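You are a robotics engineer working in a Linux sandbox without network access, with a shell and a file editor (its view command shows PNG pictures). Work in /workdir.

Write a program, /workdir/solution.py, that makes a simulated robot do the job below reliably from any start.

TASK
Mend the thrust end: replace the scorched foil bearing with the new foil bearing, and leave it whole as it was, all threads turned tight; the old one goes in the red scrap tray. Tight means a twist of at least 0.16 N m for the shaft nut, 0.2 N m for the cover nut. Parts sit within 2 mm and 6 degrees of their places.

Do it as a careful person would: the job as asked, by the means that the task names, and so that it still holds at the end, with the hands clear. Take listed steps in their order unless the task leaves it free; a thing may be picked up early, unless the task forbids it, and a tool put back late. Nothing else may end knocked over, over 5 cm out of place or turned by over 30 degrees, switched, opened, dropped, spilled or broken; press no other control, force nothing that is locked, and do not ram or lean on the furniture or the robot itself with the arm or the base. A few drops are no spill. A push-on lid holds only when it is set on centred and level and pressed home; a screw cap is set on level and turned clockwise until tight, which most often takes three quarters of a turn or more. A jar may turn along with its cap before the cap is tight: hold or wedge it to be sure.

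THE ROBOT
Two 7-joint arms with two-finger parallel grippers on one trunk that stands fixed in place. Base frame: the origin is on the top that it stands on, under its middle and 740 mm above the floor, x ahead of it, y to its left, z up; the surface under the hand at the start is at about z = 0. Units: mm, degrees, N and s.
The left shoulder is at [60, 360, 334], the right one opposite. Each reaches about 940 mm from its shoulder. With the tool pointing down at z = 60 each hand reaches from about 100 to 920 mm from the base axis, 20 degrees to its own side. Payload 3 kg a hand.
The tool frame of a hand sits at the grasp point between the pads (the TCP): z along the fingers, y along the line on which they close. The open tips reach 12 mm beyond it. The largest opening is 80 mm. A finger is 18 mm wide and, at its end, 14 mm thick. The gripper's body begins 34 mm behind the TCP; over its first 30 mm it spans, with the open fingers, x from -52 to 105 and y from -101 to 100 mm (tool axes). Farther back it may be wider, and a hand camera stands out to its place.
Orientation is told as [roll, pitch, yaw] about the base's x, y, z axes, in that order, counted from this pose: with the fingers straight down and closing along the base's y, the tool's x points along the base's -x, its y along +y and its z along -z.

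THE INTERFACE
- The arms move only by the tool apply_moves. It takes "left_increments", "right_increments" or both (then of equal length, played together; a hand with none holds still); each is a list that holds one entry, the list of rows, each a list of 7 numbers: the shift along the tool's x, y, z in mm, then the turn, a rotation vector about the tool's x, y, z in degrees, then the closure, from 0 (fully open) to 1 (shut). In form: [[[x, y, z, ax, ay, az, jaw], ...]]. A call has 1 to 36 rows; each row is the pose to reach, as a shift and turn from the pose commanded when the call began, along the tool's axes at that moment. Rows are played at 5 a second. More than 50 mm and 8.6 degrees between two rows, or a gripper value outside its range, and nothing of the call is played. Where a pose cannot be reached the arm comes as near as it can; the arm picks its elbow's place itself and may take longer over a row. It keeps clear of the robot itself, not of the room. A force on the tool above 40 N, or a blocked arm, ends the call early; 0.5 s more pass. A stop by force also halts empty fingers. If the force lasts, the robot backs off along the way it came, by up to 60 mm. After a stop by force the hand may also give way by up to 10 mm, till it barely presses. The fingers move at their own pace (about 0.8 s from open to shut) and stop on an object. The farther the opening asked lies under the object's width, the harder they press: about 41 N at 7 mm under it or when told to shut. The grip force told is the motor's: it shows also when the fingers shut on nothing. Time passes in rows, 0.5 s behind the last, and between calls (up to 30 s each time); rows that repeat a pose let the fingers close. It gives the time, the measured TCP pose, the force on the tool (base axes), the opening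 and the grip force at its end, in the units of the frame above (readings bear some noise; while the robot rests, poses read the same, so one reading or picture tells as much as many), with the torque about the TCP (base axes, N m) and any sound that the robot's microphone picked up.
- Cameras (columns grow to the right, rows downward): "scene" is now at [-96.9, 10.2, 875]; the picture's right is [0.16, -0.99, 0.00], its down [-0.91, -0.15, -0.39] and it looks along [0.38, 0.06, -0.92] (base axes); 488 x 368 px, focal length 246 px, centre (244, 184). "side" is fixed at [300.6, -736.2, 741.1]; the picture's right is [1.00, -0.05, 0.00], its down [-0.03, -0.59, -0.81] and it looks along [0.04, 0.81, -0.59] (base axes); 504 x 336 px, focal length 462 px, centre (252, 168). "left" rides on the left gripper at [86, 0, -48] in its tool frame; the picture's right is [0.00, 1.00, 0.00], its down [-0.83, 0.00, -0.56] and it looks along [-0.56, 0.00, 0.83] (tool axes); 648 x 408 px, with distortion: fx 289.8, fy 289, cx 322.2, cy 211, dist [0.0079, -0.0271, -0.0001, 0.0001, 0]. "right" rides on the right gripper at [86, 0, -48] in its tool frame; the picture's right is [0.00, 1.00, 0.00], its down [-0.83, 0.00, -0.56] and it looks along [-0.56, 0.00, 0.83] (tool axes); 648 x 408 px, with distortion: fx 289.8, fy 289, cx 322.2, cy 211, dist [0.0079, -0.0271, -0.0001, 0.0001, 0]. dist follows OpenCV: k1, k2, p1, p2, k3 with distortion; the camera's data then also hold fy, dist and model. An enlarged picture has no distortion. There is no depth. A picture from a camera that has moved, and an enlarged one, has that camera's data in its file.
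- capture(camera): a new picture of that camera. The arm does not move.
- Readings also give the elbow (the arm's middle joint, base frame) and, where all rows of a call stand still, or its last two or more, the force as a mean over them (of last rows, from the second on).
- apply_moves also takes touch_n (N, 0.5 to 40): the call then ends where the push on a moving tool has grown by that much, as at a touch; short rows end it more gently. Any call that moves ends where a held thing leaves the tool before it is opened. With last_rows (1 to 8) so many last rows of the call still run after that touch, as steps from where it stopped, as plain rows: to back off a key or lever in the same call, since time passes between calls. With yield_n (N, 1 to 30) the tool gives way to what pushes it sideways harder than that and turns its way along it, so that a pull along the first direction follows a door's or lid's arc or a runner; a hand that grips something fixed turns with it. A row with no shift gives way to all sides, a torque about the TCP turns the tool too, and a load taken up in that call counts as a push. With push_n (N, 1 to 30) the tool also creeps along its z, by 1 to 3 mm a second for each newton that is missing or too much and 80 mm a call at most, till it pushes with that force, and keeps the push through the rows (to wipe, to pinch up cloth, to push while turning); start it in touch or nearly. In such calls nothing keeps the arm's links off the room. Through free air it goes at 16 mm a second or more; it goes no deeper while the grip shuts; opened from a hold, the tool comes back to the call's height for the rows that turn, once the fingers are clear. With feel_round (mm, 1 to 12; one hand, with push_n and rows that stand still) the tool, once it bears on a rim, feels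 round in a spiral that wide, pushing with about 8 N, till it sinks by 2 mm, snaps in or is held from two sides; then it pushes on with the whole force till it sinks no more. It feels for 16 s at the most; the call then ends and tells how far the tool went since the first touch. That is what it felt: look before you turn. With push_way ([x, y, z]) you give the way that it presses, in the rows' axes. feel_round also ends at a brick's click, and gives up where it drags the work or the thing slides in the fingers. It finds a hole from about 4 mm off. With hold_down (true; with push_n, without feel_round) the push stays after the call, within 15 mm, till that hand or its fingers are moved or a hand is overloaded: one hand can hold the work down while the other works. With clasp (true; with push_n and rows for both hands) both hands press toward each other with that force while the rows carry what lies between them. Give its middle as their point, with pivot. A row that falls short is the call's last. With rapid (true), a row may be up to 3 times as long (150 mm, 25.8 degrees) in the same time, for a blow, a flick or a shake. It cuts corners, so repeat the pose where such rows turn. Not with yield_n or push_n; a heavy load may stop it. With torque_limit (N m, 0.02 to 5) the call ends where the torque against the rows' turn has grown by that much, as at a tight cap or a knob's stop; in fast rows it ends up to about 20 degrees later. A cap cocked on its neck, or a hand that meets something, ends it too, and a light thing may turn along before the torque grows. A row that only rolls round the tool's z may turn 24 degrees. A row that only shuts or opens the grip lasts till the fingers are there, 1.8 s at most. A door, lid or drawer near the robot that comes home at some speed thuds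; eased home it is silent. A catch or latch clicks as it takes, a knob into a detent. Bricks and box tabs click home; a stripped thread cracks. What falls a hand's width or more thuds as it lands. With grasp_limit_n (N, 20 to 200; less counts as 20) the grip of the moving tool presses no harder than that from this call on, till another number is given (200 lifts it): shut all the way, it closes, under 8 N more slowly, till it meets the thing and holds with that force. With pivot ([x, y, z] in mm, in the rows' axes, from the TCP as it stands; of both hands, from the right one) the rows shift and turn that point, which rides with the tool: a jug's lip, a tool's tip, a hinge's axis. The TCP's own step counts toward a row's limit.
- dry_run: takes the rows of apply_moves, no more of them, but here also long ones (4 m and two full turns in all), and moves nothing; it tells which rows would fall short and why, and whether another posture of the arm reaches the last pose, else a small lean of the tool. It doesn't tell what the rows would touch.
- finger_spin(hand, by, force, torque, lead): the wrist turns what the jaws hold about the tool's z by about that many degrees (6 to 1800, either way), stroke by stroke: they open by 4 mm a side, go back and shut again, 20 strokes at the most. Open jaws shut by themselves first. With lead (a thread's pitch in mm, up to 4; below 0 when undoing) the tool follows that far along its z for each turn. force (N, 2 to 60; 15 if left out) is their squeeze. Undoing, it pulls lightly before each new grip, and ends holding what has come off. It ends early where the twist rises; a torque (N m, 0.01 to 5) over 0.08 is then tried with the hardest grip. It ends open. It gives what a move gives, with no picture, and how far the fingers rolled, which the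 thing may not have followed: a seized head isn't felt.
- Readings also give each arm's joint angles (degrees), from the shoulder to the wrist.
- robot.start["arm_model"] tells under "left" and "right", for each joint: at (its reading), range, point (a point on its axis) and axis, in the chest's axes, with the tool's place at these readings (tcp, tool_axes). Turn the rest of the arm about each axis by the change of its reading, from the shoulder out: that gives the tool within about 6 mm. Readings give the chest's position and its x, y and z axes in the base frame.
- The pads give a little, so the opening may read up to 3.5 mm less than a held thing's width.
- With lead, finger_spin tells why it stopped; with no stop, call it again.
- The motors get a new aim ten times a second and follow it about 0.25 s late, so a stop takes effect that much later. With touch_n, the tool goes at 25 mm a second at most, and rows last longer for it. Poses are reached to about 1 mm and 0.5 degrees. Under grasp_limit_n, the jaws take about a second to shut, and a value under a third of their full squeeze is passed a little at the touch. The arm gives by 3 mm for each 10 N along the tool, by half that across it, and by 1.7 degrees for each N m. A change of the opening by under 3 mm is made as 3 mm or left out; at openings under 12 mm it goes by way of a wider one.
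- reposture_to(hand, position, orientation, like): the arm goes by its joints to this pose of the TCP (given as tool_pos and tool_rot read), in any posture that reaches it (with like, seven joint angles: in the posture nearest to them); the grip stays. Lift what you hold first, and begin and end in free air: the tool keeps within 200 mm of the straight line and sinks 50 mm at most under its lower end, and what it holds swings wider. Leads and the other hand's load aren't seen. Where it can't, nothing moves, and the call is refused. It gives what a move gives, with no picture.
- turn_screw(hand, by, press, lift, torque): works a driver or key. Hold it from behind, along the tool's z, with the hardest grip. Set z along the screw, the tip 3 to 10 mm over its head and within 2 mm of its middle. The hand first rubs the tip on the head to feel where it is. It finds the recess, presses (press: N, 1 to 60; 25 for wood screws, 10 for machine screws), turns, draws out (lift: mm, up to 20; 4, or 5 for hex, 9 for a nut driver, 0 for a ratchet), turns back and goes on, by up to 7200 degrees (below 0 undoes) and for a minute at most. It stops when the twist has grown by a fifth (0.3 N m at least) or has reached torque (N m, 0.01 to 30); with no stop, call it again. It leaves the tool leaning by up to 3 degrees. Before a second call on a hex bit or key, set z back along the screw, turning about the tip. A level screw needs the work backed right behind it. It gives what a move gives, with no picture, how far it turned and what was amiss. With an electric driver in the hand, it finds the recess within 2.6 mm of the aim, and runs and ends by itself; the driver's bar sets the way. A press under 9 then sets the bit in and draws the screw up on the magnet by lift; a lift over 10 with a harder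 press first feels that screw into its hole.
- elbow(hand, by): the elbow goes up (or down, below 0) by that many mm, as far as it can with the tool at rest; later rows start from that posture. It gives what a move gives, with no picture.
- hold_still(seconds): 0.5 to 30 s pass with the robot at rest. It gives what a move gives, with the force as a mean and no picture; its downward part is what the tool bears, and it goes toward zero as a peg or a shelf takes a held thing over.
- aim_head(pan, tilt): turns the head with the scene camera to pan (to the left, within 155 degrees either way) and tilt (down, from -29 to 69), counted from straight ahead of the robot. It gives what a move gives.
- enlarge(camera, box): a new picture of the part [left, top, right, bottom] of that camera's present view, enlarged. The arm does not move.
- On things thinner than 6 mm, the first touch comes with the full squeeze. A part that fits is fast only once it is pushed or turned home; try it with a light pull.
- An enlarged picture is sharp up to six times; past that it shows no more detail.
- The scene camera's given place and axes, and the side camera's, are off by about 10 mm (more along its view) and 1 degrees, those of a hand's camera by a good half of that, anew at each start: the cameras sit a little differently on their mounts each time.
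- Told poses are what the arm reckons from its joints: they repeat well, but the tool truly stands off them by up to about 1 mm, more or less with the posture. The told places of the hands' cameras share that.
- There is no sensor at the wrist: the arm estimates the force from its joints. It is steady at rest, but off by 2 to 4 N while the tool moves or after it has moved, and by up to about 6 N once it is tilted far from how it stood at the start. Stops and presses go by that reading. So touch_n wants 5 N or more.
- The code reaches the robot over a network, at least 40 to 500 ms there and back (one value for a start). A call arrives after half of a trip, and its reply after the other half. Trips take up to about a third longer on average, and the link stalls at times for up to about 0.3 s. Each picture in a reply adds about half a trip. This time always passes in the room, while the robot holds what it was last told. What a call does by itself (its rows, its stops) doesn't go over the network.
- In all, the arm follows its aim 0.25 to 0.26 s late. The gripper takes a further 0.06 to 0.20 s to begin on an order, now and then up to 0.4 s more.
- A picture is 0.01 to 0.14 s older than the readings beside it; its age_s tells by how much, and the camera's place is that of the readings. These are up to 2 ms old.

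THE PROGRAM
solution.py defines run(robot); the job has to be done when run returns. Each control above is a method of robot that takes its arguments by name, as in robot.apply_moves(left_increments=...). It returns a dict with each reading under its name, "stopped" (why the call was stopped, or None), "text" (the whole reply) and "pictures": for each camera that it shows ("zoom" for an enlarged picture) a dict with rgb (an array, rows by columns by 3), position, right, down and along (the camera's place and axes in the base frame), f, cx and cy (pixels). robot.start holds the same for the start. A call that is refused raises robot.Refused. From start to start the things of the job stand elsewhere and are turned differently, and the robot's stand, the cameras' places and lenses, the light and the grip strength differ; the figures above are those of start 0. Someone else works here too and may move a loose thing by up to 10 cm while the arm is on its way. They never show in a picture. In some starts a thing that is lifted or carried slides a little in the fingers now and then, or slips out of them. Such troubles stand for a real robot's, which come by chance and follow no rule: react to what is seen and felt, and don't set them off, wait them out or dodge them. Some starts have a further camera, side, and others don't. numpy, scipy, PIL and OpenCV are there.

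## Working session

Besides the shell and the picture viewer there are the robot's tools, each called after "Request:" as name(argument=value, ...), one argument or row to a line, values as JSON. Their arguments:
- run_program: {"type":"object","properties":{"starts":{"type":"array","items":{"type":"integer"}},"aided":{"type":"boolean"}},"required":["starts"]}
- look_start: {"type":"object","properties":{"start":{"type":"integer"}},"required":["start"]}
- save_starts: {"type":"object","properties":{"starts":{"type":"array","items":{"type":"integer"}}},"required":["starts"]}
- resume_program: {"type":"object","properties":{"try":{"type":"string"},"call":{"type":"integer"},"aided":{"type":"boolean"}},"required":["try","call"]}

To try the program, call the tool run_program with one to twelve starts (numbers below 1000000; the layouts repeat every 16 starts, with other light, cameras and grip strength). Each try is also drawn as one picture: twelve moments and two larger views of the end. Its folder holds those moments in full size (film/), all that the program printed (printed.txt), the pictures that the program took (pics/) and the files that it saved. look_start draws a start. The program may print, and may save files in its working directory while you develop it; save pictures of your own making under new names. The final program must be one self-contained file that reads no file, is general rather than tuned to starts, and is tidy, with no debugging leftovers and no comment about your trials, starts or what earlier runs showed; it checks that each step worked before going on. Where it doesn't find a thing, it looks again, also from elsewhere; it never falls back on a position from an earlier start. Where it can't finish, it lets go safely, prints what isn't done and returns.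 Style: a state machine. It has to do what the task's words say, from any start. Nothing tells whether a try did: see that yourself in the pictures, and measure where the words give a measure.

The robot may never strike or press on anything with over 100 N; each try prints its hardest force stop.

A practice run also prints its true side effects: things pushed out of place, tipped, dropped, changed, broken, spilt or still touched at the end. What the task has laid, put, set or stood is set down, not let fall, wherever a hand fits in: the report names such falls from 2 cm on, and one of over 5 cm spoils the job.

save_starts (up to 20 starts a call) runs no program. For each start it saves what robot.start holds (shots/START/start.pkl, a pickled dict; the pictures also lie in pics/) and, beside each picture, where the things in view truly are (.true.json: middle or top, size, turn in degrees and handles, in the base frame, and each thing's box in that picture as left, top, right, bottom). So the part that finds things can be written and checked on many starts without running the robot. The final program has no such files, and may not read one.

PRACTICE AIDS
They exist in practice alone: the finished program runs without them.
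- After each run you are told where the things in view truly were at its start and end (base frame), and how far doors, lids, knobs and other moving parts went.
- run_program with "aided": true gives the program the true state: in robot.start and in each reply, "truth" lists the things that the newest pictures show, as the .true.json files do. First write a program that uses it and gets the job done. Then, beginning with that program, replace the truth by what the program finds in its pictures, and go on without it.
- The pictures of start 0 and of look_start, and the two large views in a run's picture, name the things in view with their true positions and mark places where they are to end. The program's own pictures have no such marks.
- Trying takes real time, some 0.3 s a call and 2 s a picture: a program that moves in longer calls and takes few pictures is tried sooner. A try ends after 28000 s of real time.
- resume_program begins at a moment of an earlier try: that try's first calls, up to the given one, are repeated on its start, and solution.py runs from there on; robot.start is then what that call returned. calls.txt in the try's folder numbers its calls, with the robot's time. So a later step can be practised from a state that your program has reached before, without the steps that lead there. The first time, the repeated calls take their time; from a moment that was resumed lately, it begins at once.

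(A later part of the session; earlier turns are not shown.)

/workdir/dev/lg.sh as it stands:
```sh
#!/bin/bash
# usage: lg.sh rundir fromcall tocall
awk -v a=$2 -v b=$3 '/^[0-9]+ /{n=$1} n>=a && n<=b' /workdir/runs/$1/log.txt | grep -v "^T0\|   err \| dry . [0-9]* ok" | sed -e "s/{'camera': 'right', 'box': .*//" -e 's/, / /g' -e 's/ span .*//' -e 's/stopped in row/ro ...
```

```bash
cd /workdir && echo "--- 85"; dev/lg.sh 029_start85 455 540 200 | grep -v "enlarge\|capture\|dry r" | grep -v "truth cover nut" | cut -c1-175 | head -90; grep -n "truth thrust cover" runs/029_start85/log.txt | tail -1
```

```text
--- 85
455 t=864.9 r n=2 p [309.6 19.7 167.4] [0.1 0.0 90.0] F [0.4 0.6 0.2] Tz 0.23 w 33.8 g 0.1 q [37 1 19 146 0 34 -33]
456 t=869.9 r n=22 p [319.4 179.7 104.7] [0.2 0.1 -135.0] F [0.5 -0.4 0.0] Tz 0.12 w 33.8 g 0.1 q [36 31 28 116 -24 38 -145]
 fit COVER_NUT [319.2 180.16 0. ] yaw -129.7 tilt 0.0 score 0.47 moved [-0.25 -0.1 0. ] g1 0.1s
458 t=871.5 r n=4 p [319.0 179.7 44.5] [0.2 0.0 -135.0] F [1.3 -0.6 0.8] Tz 0.06 w 33.8 g 0.0 q [39 39 24 114 -29 33 -142]
 fit COVER_NUT [319.7 179.98 0. ] yaw -129.7 tilt 0.0 score 0.51 moved [ 0.5 -0.18 0. ] g1 0.1s
460 t=872.7 r n=2 p [320.3 179.7 44.9] [0.2 0.1 -135.0] F [1.3 -0.3 0.4] Tz 0.04 w 33.8 g 0.0 q [39 39 24 114 -29 33 -142]
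461 t=875.9 r n=13 {'touch_n': 8} p [319.8 179.8 14.5] [0.2 0.1 -135.0] F [1.9 -0.6 -0.1] Tz 0.21 w 33.8 g 0.0 q [41 43 22 112 -31 31 -140]
462 t=877.2 r n=2 p [319.8 179.8 14.5] [0.2 0.1 -135.0] F [2.0 -0.8 0.0] Tz 0.21 w 24.7 g 45.8 q [41 43 22 112 -31 31 -140]
463 t=878.6 r n=4 p [320.5 179.7 29.1] [0.2 0.1 -135.0] F [-0.7 -0.1 -0.8] Tz 0.1 w 24.7 g 45.7 q [40 41 24 113 -30 32 -141]
466 t=883.2 r n=14 p [416.4 41.8 133.5] [0.2 29.8 -149.6] F [1.7 -0.1 -3.1] Tz 0.24 w 24.7 g 45.8 q [53 16 -12 135 -88 3 -81]
467 t=887.0 r n=16 p [420.3 39.8 65.0] [-1.6 28.9 -150.3] F [10.6 -6.9 5.8] Tz 0.66 w 24.7 g 45.9 q [46 28 -5 125 -118 2 -50]
DROP right cover nut lane at [416.04 42.03 63. 210. 15. -25.98]
468 t=889.1 r n=3 p [421.0 39.6 64.3] [-1.6 29.1 -150.4] F [11.3 -7.3 0.3] Tz 0.87 w 36.9 g 0.0 q [46 28 -4 124 -119 3 -50]
469 t=890.3 r n=3 p [415.1 42.6 122.3] [-0.2 29.9 -150.2] F [1.5 -0.2 -0.9] Tz 0.24 w 36.9 g 0.1 q [53 18 -12 133 -94 2 -74]
470 t=891.6 r n=2 p [415.1 42.7 122.4] [-0.1 29.9 -150.2] F [1.4 -0.4 -0.9] Tz 0.24 w 0.0 g 35.6 q [53 18 -12 133 -94 2 -74]
== RECOVER right cover nut t 891.6 real 858
471 t=892.7 r n=0 {'seconds': 0.5} p [415.1 42.8 122.4] [-0.1 29.9 -150.2] F [1.3 -0.3 -1.0] Tz 0.24 w 0.0 g 35.5 q [53 18 -12 133 -94 2 -74]
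472 t=894.1 r n=2 p [415.1 42.7 122.3] [-0.1 29.9 -150.2] F [1.3 -0.5 -1.0] Tz 0.25 w 33.8 g 0.1 q [53 18 -12 133 -94 2 -74]
474 t=895.2 r n=2 p [414.7 42.8 133.9] [-0.1 29.9 -150.2] F [1.1 -1.8 -0.2] Tz 0.23 w 33.8 g 0.1 q [53 16 -12 135 -88 3 -80]
== SEARCH right cover nut t 895.2 real 860
 examine [411.86 40.93 128.9 ]
476 t=899.6 r n=18 p [410.2 42.1 157.7] [0.0 0.5 138.8] F [1.8 -0.1 1.4] Tz 0.08 w 33.8 g 0.0 q [36 13 13 131 -6 37 -86]
479 t=904.0 r n=18 p [411.9 41.6 182.9] [0.4 -0.1 -121.4] F [1.7 -0.6 0.0] Tz 0.16 w 33.8 g 0.0 q [27 11 22 130 -7 40 -185]
 fit COVER_NUT [419.71 38.78 0. ] yaw 0.2 tilt 0.0 score 0.43 moved [ 7.85 -2.15 0. ] g38 1.1s
 fit COVER_NUT [419.43 38.83 -0.52] yaw -0.2 tilt 0.6 score 0.45 moved [-0.28 0.05 -0.52] g1 0.1s
 EXAM nut 0.43 true [419.71 38.78 7.5 ] 0
LIES right(420,39,8)t0
== FETCH right cover nut t 904.0 real 868
 GRASP right 0 None (14.5 25 34 0.0) 3.1s
481 t=916.5 r n=36 p [148.1 -889.4 464.6] [-0.3 -0.3 -11.9] F [0.7 -0.6 -0.2] Tz 0.18 w 33.8 g 0.2 q [-40 -6 -39 105 -4 80 -66]
482 t=918.9 r n=9 p [-83.6 -879.6 500.6] [0.1 -0.1 -60.1] F [1.6 -0.6 0.9] Tz 0.16 w 33.8 g 0.3 q [-52 -6 -50 98 -4 86 -42]
484 t=925.3 l n=28 p [509.4 360.1 419.1] [0.0 0.2 0.3] F [0.3 2.1 0.8] Tz 0.03 w 80.2 g 0.0 q [3 -20 -2 127 -1 73 1]
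485 t=926.2 r n=0 {'hand': 'left' 'position': [509.8 360.0 420.0] 'orientation': [0 0 0] 'like': [0 -20 0 125 0 75 0]} p [-83.4 -879.6 500.5] [0.1 -0.2 -60.1] F [2.2 0.1 0.8] 
 GRASP left 0 None (14.5 25 34 0.0) 3.1s
486 t=935.5 l n=28 p [-80.1 881.9 500.3] [-0.2 0.1 59.7] F [1.3 1.1 -0.3] Tz 0.03 w 80.2 g 0.0 q [-43 -7 -58 98 -6 86 -41]
 GRASP right 12 None (14.5 25 34 0.0) 3.1s
 GRASP right 25 None (14.5 25 34 0.0) 3.0s
 GRASP right 40 [420.46 38.34 21.92 -30. 5. 8.66] (22 25 34 80) 3.1s
488 t=945.7 r n=2 p [-83.4 -879.6 500.5] [0.1 -0.2 -60.1] F [1.5 -0.7 0.3] Tz 0.08 w 33.8 g 0.0 q [-52 -6 -50 98 -4 86 -42]
489 t=953.7 r n=36 p [440.1 20.7 214.6] [-0.3 9.4 -30.6] F [1.4 -1.0 0.9] Tz 0.21 w 33.8 g 0.1 q [20 9 23 126 7 49 69]
490 t=955.1 r n=4 p [422.9 37.6 196.0] [0.1 9.8 -30.0] F [2.4 -0.1 0.4] Tz 0.14 w 33.8 g 0.1 q [22 11 24 127 7 46 70]
 fit COVER_NUT [419.56 38.48 0. ] yaw -179.8 tilt 0.0 score 0.45 moved [-0.15 -0.3 0. ] g1 0.1s
492 t=956.7 r n=4 p [420.2 37.2 135.9] [0.1 9.8 -30.0] F [1.4 -0.2 1.0] Tz 0.12 w 33.8 g 0.1 q [23 18 22 128 4 37 71]
 fit COVER_NUT [419.44 38.86 0. ] yaw -179.8 tilt 0.0 score 0.46 moved [-0.12 0.38 0. ] g1 0.1s
494 t=957.9 r n=2 p [420.9 38.0 136.2] [0.1 9.8 -30.0] F [0.6 -0.7 0.2] Tz 0.07 w 33.8 g 0.0 q [23 18 22 128 4 38 72]
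495 t=965.6 r n=36 {'touch_n': 8} p [420.9 38.0 47.6] [0.1 9.6 -30.0] F [1.3 -1.0 1.7] Tz 0.25 w 33.8 g 0.0 q [27 30 18 127 0 27 73]
496 t=968.2 r n=10 {'touch_n': 8} p [420.5 37.2 22.2] [0.0 9.7 -30.1] F [0.4 -1.3 -0.5] Tz 0.18 w 33.8 g 0.0 q [26 34 18 126 -2 24 74]
497 t=969.4 r n=2 p [420.4 38.3 22.0] [0.1 9.7 -30.1] F [1.0 -0.5 -0.9] Tz 0.17 w 24.3 g 45.7 q [26 34 18 126 -2 24 74]
498 t=970.8 r n=4 p [420.4 38.1 36.7] [0.0 9.7 -30.1] F [1.5 -0.9 -1.0] Tz 0.08 w 24.3 g 45.9 q [26 32 19 126 -2 26 74]
== STOW right cover nut t 970.8 real 933
500 t=975.7 r n=20 p [301.5 210.6 66.2] [0.1 10.0 49.6] F [2.0 -0.6 0.2] Tz 0.04 w 24.3 g 46.1 q [39 43 30 102 -22 51 30]
!! MOVED leaflet [520.0 -72.0 133.0] [533.0 -74.0 133.0]
502 t=977.0 r n=3 p [300.8 210.9 39.9] [0.1 10.0 50.1] F [1.6 -0.5 0.5] Tz 0.02 w 24.3 g 46.2 q [40 47 30 101 -25 50 31]
503 t=981.0 r n=22 {'touch_n': 8} p [300.8 211.3 21.9] [0.1 10.0 50.1] F [1.1 -1.5 1.6] Tz 0.13 w 24.3 g 45.7 ["row 17 TOUCH
504 t=982.2 r n=2 p [300.7 211.3 21.8] [0.1 10.0 50.1] F [1.2 -1.2 1.2] Tz 0.13 w 34.2 g 0.0 q [40 49 29 100 -26 48 31]
505 t=983.8 r n=5 p [300.8 210.4 72.4] [0.1 9.9 50.1] F [0.5 -0.6 0.3] Tz 0.03 w 34.2 g 0.0 q [38 43 31 102 -23 52 30]
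== SEARCH right cover nut t 983.8 real 944
 examine [300.04 210.39 7.41]
507 t=988.6 r n=20 p [300.5 210.5 125.3] [-0.1 0.2 157.1] F [2.5 -0.8 0.2] Tz 0.1 w 34.2 g 0.0 q [21 42 51 110 -43 50 -63]
510 t=993.0 r n=18 p [299.9 210.5 125.1] [0.1 0.2 -103.1] F [1.9 0.1 0.8] Tz 0.25 w 34.2 g 0.1 q [12 53 63 108 -57 58 -156]
 fit COVER_NUT [299.96 210.93 -0. ] yaw 0.8 tilt 0.0 score 0.52 moved [-0.08 0.53 -0. ] g38 1.1s
 fit COVER_NUT [299.95 211. -0. ] yaw 0.8 tilt 0.3 score 0.52 moved [-0. 0.07 -0. ] g1 0.1s
 EXAM nut 0.52 true [299.96 210.93 7.5 ] 0
LIES right(300,211,7)t0
== FETCH right cover nut t 993.0 real 953
513 t=1002.3 r n=36 p [510.4 -358.4 421.6] [0.0 -0.1 0.3] F [1.0 0.1 0.3] Tz 0.06 w 34.2 g 0.1 q [-123 31 133 125 -22 78 19]
514 t=1003.3 r n=2 p [510.6 -358.3 421.5] [0.0 0.0 0.4] F [1.0 0.1 0.4] Tz 0.05 w 34.2 g 0.1 q [-123 31 133 125 -22 78 19]
515 t=1008.2 r n=0 {'hand': 'right' 'position': [509.8 -360.0 420.0] 'orientation': [0 0 0] 'like': [0 -20 0 125 0 75 0]} p [510.1 -359.8 420.3] [0.0 0.3 0.0] F [1.1 -0.5 -0.8
 GRASP right 0 [299.96 210.93 14.5 65. -0. 0. ] (14.5 25 34 0.0) 0.4s
517 t=1009.6 r n=2 p [510.2 -359.7 420.2] [-0.1 0.3 0.0] F [1.2 -0.6 -0.8] Tz 0.02 w 34.2 g 0.0 q [-1 -20 1 126 0 74 0]
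518 t=1015.0 r n=24 p [300.2 211.0 104.9] [0.2 0.0 64.9] F [2.3 0.2 1.0] Tz 0.16 w 34.2 g 0.0 q [42 34 26 111 -22 40 16]
 fit COVER_NUT [299.99 210.81 -0. ] yaw -179.2 tilt 0.0 score 0.51 moved [ 0.03 -0.12 0. ] g1 0.1s
520 t=1016.6 r n=4 p [299.8 210.2 45.2] [-0.2 -0.1 65.0] F [1.3 -1.3 0.3] Tz 0.17 w 34.2 g 0.1 q [45 40 22 110 -25 35 19]
 fit COVER_NUT [300.04 211. -0. ] yaw -179.2 tilt 0.0 score 0.47 moved [0.05 0.19 0. ] g1 0.1s
522 t=1017.8 r n=2 p [299.4 211.6 44.9] [-0.1 -0.1 65.0] F [1.7 -1.9 0.9] Tz 0.1 w 34.2 g 0.0 q [46 40 22 110 -25 35 19]
523 t=1021.0 r n=13 {'touch_n': 8} p [299.9 211.3 14.6] [-0.1 -0.1 65.0] F [2.7 -0.6 0.3] Tz 0.19 w 34.2 g 0.1 q [47 44 20 108 -27 32 20]
524 t=1022.3 r n=2 p [299.9 211.3 14.6] [-0.1 -0.1 65.0] F [2.7 -0.6 0.5] Tz 0.18 w 25.1 g 46.2 q [47 44 20 108 -27 32 20]
525 t=1023.7 r n=4 p [300.0 211.0 29.5] [-0.1 -0.1 65.0] F [1.7 0.2 -0.4] Tz 0.07 w 25.1 g 45.7 q [46 42 21 109 -26 33 19]
== SEAT right cover nut t 1023.7 real 972
527 t=1028.3 r n=19 p [310.1 -33.1 176.6] [0.0 0.1 127.6] F [1.7 -1.1 -0.8] Tz 0.17 w 25.1 g 46.2 q [17 -9 37 153 9 34 -82]
 fit COVER_NUT [309.87 -33.31 162.34] yaw 127.6 tilt 0.1 score 0.63 moved [-0. 0.31 -0.34] g1 0.1s
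529 t=1029.7 r n=3 p [309.6 -32.9 165.7] [0.0 0.1 127.6] F [1.2 -0.3 -0.9] Tz 0.21 w 25.1 g 46.4 q [17 -7 37 154 8 32 -80]
530 t=1033.1 r n=17 {'touch_n': 8} p [310.1 -32.8 149.0] [0.0 0.1 127.6] F [2.5 -1.6 1.4] Tz 0.2 w 25.1 g 45.5 ["row 14 TOUCH
531 t=1034.2 r n=2 p [310.0 -32.9 148.9] [0.0 0.1 127.6] F [2.0 -0.5 0.2] Tz 0.19 w 33.8 g 0.1 q [16 -3 37 154 4 29 -78]
 fit COVER_NUT [309.59 -33.14 133.98] yaw -89.9 tilt 0.0 score 0.61 moved [-0. 0.06 3.02] g1 0.1s
== TIGHTEN right cover nut t 1034.2 real 984
533 t=1035.4 r n=2 p [310.1 -32.8 149.0] [0.0 0.1 127.6] F [2.0 -0.4 0.1] Tz 0.19 w 33.8 g 0.1 q [16 -3 37 154 4 29 -78]
536 t=1037.4 r n=8 p [325.1 -31.9 152.2] [0.2 1.5 -152.3] F [6.1 -5.3 2.2] Tz 0.31 w 33.4 g 0.1 ['row 7 the force on the tool passed its limit at 63 N (the readings are from a
!! tighten (right cover nut): the force on the tool passed its limit at 63 N
== RECOVER right cover nut t 1037.4 real 986
862:      truth thrust cover [310.0, 20.0, 110.0] [70.0, 150.0] yaw -90.0 tilt 0
```

```bash
cd /workdir; ls; ls dev dev/src; wc -l dev/src/*.py
```

```text
dev
pics
runs
shots
solution.py
start0
dev:
base.py
build.sh
cal0.pkl
cal1.pkl
drop.py
drops.py
e1.py
e10.py
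e11.py
e12.py
e2.py
e3.py
e4.py
e5.py
e6.py
e7.py
e8.py
e9.py
ed.py
lastpic.py
lg.sh
lint.py
mk.sh
mont.py
pic.py
qs.py
solution_028.py
src
src_v1
src_v2
src_v3
src_v4
src_v5
src_v6
sumup.py
t1.py
t10.py
t11.py
t12.py
t13.py
t14.py
t15.py
t16.py
t17.py
t18.py
t19.py
t2.py
t20.py
t21.py
t22.py
t23.py
t24.py
t25.py
t26.py
t27.py
t3.py
t4.py
t5.py
t6.py
t7.py
t8.py
t9.py
tail.py
tight.py
xlib.py
xtwist.py
ylib.py

dev/src:
00_head.py
10_view.py
20_shapes.py
30_bench.py
40_arm.py
50_room.py
60_job.py
   83 dev/src/00_head.py
   95 dev/src/10_view.py
  241 dev/src/20_shapes.py
  108 dev/src/30_bench.py
  225 dev/src/40_arm.py
  261 dev/src/50_room.py
  713 dev/src/60_job.py
 1726 total
```

```bash
cd /workdir; cat dev/src/00_head.py dev/src/40_arm.py
```

```text
"""Mend the thrust end: swap the scorched foil bearing for the new one and build the end up again.

Units are mm, degrees and N, in the robot's base frame. A tool pose is the vector
[x, y, z, yaw, lean about x, lean about y]; its yaw is not wrapped, so it follows the wrist's range.
"""
from collections import Counter
from enum import Enum, auto
from itertools import product
from typing import NamedTuple

import cv2
import numpy as np
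from scipy.optimize import least_squares
from scipy.spatial.transform import Rotation

UP = np.array([0.0, 0.0, 1.0])
TOOL_DOWN = np.diag([-1.0, 1.0, -1.0])
NO_MOUNT = np.zeros(6)


def turn(vector):
    """Matrix of a rotation vector in degrees."""
    return Rotation.from_rotvec(vector, degrees=True).as_matrix()


def heading(vector):
    return np.degrees(np.arctan2(vector[1], vector[0]))


def slant(axis):
    """Angle between a unit vector and the vertical."""
    return np.degrees(np.arccos(np.clip(axis[..., 2], -1, 1)))


def direction(angle):
    angle = np.radians(angle)
    return np.stack([np.cos(angle), np.sin(angle), np.zeros_like(angle)], -1)


def gap(a, b):
    """Level distance between two places."""
    return np.linalg.norm(np.asarray(a)[..., :2] - np.asarray(b)[..., :2], axis=-1)


def lattice(*axes):
    return np.stack(np.meshgrid(*axes, indexing="ij"), -1).reshape(-1, len(axes))


def disc(radius):
    """Round kernel; the radius is in cells."""
    return cv2.getStructuringElement(cv2.MORPH_ELLIPSE, (2 * int(round(radius)) + 1,) * 2)


class Frame:
    """Where a thing is: the middle of its foot, and its axes."""

    def __init__(self, place, axes=np.eye(3)):
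        self.place, self.axes = np.array(place, float), np.array(axes, float)

    def __matmul__(self, other):
        return Frame(self.outward(other.place), self.axes @ other.axes)

    def turned(self, angle):
        return Frame(self.place, self.axes @ turn(angle * UP))

    def inverse(self):
        return Frame(-self.place @ self.axes, self.axes.T)

    def outward(self, points):
        return np.asarray(points, float) @ self.axes.T + self.place

    def inward(self, points):
        return (np.asarray(points, float) - self.place) @ self.axes

    @property
    def yaw(self):
        return heading(self.axes[:, 0])

    @property
    def tilt(self):
        return slant(self.axes[:, 2])


# ------------------------------------------------------------------ the arms

MOST_ROWS = 36
WIDEST = 80.0
ROLL_RANGE = 150.0
PITCHES = np.arange(-30.0, 51, 10)                  # beyond these the hand's body meets the bench
FINGERTIPS = lattice([-9, 9], [0], [12])
WRIST_CENTRE = np.array([88.0, 0.0, 207.0])         # from the grasp point: toward the shoulder, aside, up the hand
WRIST_POINTS = np.array([(inward, aside * half, up) for aside in np.linspace(-1, 1, 9) for inward, half, up in (
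    (0, 50, 152), (25, 90, 152), (50, 130, 152), (75, 130, 152), (100, 130, 152), (127, 130, 168), (143, 130, 207))])
FOREARM_POINTS = np.array([(inward, aside, max(inward - 72, 0) / 2 - 55)
                           for inward, aside in lattice(np.arange(35, 215, 25), np.linspace(-130, 130, 9))])
PLAIN_POSTURE = [0, -20, 0, 125, 0, 75, 0]
PLAY = np.array([0.6, 0.6, 0.8, 0.4, 0.4, 0.4])     # how far the tool may rest from its aim


class Trouble(Exception):
    """A step did not work; the text says what was seen or felt."""


def pose_at(place, yaw, lean=(0, 0)):
    return np.array([*place, yaw, *lean], float)


def at_height(pose, z):
    return np.array([*pose[:2], z, *pose[3:]])


def tool_axes(poses):
    lean = np.concatenate([poses[..., 4:], np.zeros_like(poses[..., :1])], -1)
    return turn(lean) @ turn(poses[..., 3:4] * UP) @ TOOL_DOWN


def pose_of(tool, near_yaw):
    hinge = np.cross(tool.axes[:, 2], UP)
    sine = np.linalg.norm(hinge)
    lean = hinge / max(sine, 1e-12) * np.degrees(np.arctan2(sine, -tool.axes[2, 2]))
    yaw = heading((turn(-lean) @ tool.axes @ TOOL_DOWN)[:, 0])
    return pose_at(tool.place, yaw + 360 * np.round((near_yaw - yaw) / 360), lean[:2])


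def hand_points(opening):
    """Points on the fingers, palm, camera and flange, in tool axes."""
    finger = [(x, side * (opening / 2 + y), z) for x in (-9, 0, 9) for side in (-1, 1)
              for y, z in ((0, 12), (7, 12), (14, 12), (20, -10), (27, -25))]
    length = np.linspace(-101, 101, 35)
    flange = lattice(np.arange(-45, 46, 5.0), np.arange(-45, 46, 5.0), [-108])
    return np.vstack([finger, lattice(np.linspace(-23, 23, 9), length, [-34]), lattice([-29, 29], length, [-70]),
                      lattice(np.linspace(-53, -27, 6), np.linspace(-18, 18, 7), [-45]),
                      lattice(np.linspace(70, 108, 7), np.linspace(-14, 14, 5), [-50]),
                      lattice(np.linspace(27, 70, 8), [-4, 4], [-72]),
                      flange[(gap(flange, (0, 0)) < 48) & (abs(flange[:, 0]) > 25)],
                      *(arc(48, z)[::9] for z in (-150, -200, -250, -290))])


def hand_meets(pose, opening, solid):
    """Whether the open hand would brush a cloud of points on its way straight down to a pose."""
    x, y, z = np.moveaxis((solid - pose[:3] - np.arange(0, 61, 12)[:, None, None] * UP) @ tool_axes(pose), -1, 0)
    front = np.array([-np.inf, -45, -34, -72, -50, -np.inf])[np.digitize(x, (-56, -25, 25, 68, 110))]
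    at_finger = (abs(x) < 10.5) & (abs(y) > opening / 2 - 1) & (abs(y) < opening / 2 + 27) & (z < 13.5)
    return (at_finger | (z < front + 2)).any()


class Arm:
    """One arm with its hand and camera. `aim` is the pose last commanded, `pose` the one last measured."""

    def __init__(self, robot, name):
        start = robot.start
        self.robot, self.name, self.side = robot, name, 1 if name == "right" else -1
        model = start["arm_model"][name]
        self.shoulder = Frame(start["chest position"], np.transpose(start["chest axes"])).outward(model["point"][0])
        self.wrist_middle = np.mean(model["range"][6])
        self.read(start)
        self.aim, self.opening = self.pose.copy(), WIDEST
        self.first_tool, self.first_picture = self.tool, start["pictures"][name]
        self.mount, self.calibrated = NO_MOUNT, False
        self.load, self.parked = None, False
        rest = self.shoulder * [1, 1, 0] + 540 * direction(-105.0 * self.side) + 500 * UP
        self.rest = pose_at(rest, self.middle_yaw(rest))
        self.neutral = pose_at(at_height(self.shoulder, 420) + [450, 0, 0], 0)

    def read(self, reply):
        value = lambda key: np.array(reply[f"{self.name}_{key}"], float)
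        axes = Rotation.from_euler("xyz", value("tool_rot"), degrees=True).as_matrix() @ TOOL_DOWN
        self.tool = Frame(value("tool_pos"), axes)
        self.pose = pose_of(self.tool, self.azimuth(self.tool.place) - self.side * value("joint angles")[6])
        self.force, self.width, self.joints = value("contact_force"), value("gripper_width"), value("joint angles")

    def azimuth(self, place):
        return heading(np.asarray(place)[:2] - self.shoulder[:2])

    def middle_yaw(self, place):
        return self.azimuth(place) - self.side * self.wrist_middle

    def stances(self, place, pitches, phase=0.0, step=10):
        """Poses at a place for all yaws of the wrist, each pitched about the line on which the fingers close."""
        middle = phase + step * np.round((self.middle_yaw(place) - phase) / step)
        yaw, pitch = lattice(middle + np.arange(-ROLL_RANGE, ROLL_RANGE + 1, step), pitches).T
        return np.column_stack([np.tile(place, (len(yaw), 1)), yaw, pitch[:, None] * direction(yaw + 90)[:, :2]])

    def body(self, poses, opening):
        """For each of the poses: points of hand and load, points of wrist and forearm, and the wrist's centre."""
        points = hand_points(opening)
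        if self.load is not None:
            points = np.vstack([points, self.load.in_hand.outward(self.load.shape.points[::3])])
        axes = tool_axes(poses)
        hand = points @ axes.transpose(0, 2, 1) + poses[:, None, :3]
        up, back = -axes[:, :, 2], direction(heading((self.shoulder - poses[:, :3]).T))
        side = np.cross(up, back) / np.linalg.norm(np.cross(up, back), axis=1, keepdims=True)
        wrist_axes = np.stack([np.cross(side, up), side, up], 1)
        wrist, centre = poses[:, None, :3] + WRIST_POINTS @ wrist_axes, poses[:, :3] + WRIST_CENTRE @ wrist_axes
        forearm = centre[:, None] + FOREARM_POINTS @ np.stack([back, np.cross(UP, back), np.broadcast_to(UP, back.shape)], 1)
        return hand, np.concatenate([wrist, forearm], 1), centre

    def path(self, start, goals, step, angle):
        """Poses through the goals, swinging round the shoulder, at most `step` mm and `angle` degrees apart."""
        poses = []
        for goal in goals:
            a, b = (np.array([gap(p, self.shoulder), self.azimuth(p), *p[2:]]) for p in (start, goal))
            change = b - a
            length = np.linalg.norm([change[0], np.radians(change[1]) * max(a[0], b[0]), change[2]])
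            count = int(np.ceil(max(length / step, (abs(change[3]) + np.hypot(*change[4:])) / angle, 1e-3)))
            for radius, azimuth, *rest in a + change * np.arange(1, count + 1)[:, None] / count:
                poses.append(np.array([*(self.shoulder + radius * direction(azimuth))[:2], *rest]))
            start = goal
        return poses

    def rows(self, poses):
        base = Frame(self.aim[:3], tool_axes(self.aim))
        rows, last = [], np.zeros(3)
        for pose in poses:
            vector = Rotation.from_matrix(base.axes.T @ tool_axes(pose)).as_rotvec(degrees=True)
            axis = vector / max(np.linalg.norm(vector), 1e-9)
            last = vector + 360 * axis * np.round((last - vector) @ axis / 360)
            rows.append(np.round([*base.inward(pose[:3]), *last, 1 - self.opening / WIDEST], 4).tolist())
        return {f"{self.name}_increments": [rows]}

    def reaches(self, goals):
        for coarseness in (1, 1.5, 2.5, 4):
            poses = self.path(self.aim, goals, 50 * coarseness, 15 * coarseness)
            if len(poses) <= MOST_ROWS:
                break
        try:
            return "every row is in reach" in self.robot.dry_run(**self.rows(poses))["text"]
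        except self.robot.Refused:
            return False

    def play(self, poses, **options):
        """Run through the poses. True if a touch, a push or a twist met something; any other stop is Trouble."""
        for first in range(0, len(poses), MOST_ROWS):
            part = poses[first:first + MOST_ROWS]
            reply = self.robot.apply_moves(**self.rows(part), **options)
            self.read(reply)
            stop = reply["stopped"] or ("out of reach" if "out of reach" in reply["text"] else "")
            if stop and (not options or any(words in stop for words in ("left the tool", "out of reach", "blocked"))):
                self.aim = self.pose.copy()
                raise Trouble(stop.split("): ")[-1].split(";")[0].split(" (")[0])
            if stop or "push_n" in options:
                self.aim = at_height(part[-1], self.pose[2]) if "touch_n" in options else self.pose.copy()
                return True
            self.aim = part[-1].copy()
        return False

    def move(self, *goals):
        """Move through free air. Rows count from the aim, so its drift from the measured pose is taken out."""
        poses = self.path(self.aim, goals, 30 if self.load else 45, 8.2)
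        self.play(poses + poses[-1:])
        drift = self.pose - self.aim
        self.aim += drift - 0.75 * np.clip(drift, -PLAY, PLAY)

    def slide_to(self, z, step=2.0):
        """Go straight up or down, `step` mm a row, whatever holds the tool back."""
        poses = self.path(self.aim, [at_height(self.aim, z)], step, 8.2)
        self.play(poses + poses[-1:])

    def feel_down(self, z, step=1.4):
        """Go straight down to z, slowly. True if the tool met something first."""
        return self.play(self.path(self.aim, [at_height(self.aim, z)], step, 8.2), touch_n=8)

    def press_down(self, z, force, wiggle):
        """Go straight down to z, very slowly and rolling to and fro, unless that takes more than a force."""
        poses = self.path(self.aim, [at_height(self.aim, z)], 0.8, 8.2)
        poses += poses[-1:] * (-len(poses) % 4)
        self.play(np.array(poses) + np.outer(np.resize([1, 0, -1, 0], len(poses)), [0, 0, 0, wiggle, 0, 0]), touch_n=force)

    def set_opening(self, opening):
        self.opening = opening
        self.play([self.aim, self.aim])

    def roll(self, opening, yaw, z):
        """Bring the fingers to the opening, then roll the hand to the yaw and on to the height z."""
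        self.opening = opening
        poses = self.path(self.aim, [pose_at((*self.aim[:2], z), yaw, self.aim[4:])], 1, 23.5)
        self.play([self.aim] + poses + poses[-1:])

    def meets_twist(self, twist):
        """Grip what is between the fingers, turn it slowly clockwise and let go. True if that took the twist (N m)."""
        opening = self.opening
        self.set_opening(0)
        met = self.play(self.path(self.aim, [self.aim - [0, 0, 0, 30, 0, 0]], 1, 3), torque_limit=twist)
        self.set_opening(opening)
        return met

    def unwind(self):
        """Bring the joints back to a plain elbow-up posture; the hand has to be at its `neutral` pose."""
        self.read(self.robot.reposture_to(hand=self.name, position=self.neutral[:3].tolist(), orientation=[0, 0, 0],
                                          like=PLAIN_POSTURE))
        self.aim = self.neutral.copy()

    def holds(self, part):
        return abs(self.width - part.grip.width) < 3.5

    def look(self, point=None, radius=None):
        """A view from the hand: whole, or enlarged to about `radius` mm round a point."""
        if point is None:
            reply = self.robot.capture(camera=self.name)
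        else:
            lens = View(self.first_picture, self.mount)
            point = self.first_tool.outward(self.tool.inward(point))
            half = lens.size / 2 * np.clip(radius / lens.pixel_size(point) / (lens.size[1] / 2), 1 / 6, 1)
            middle = np.clip(lens.project(point), half, lens.size - half)
            reply = self.robot.enlarge(camera=self.name, box=[int(v) for v in (*(middle - half), *(middle + half))])
        return View(reply["pictures"][self.name if point is None else "zoom"], self.mount, self.pose, self.width)
```

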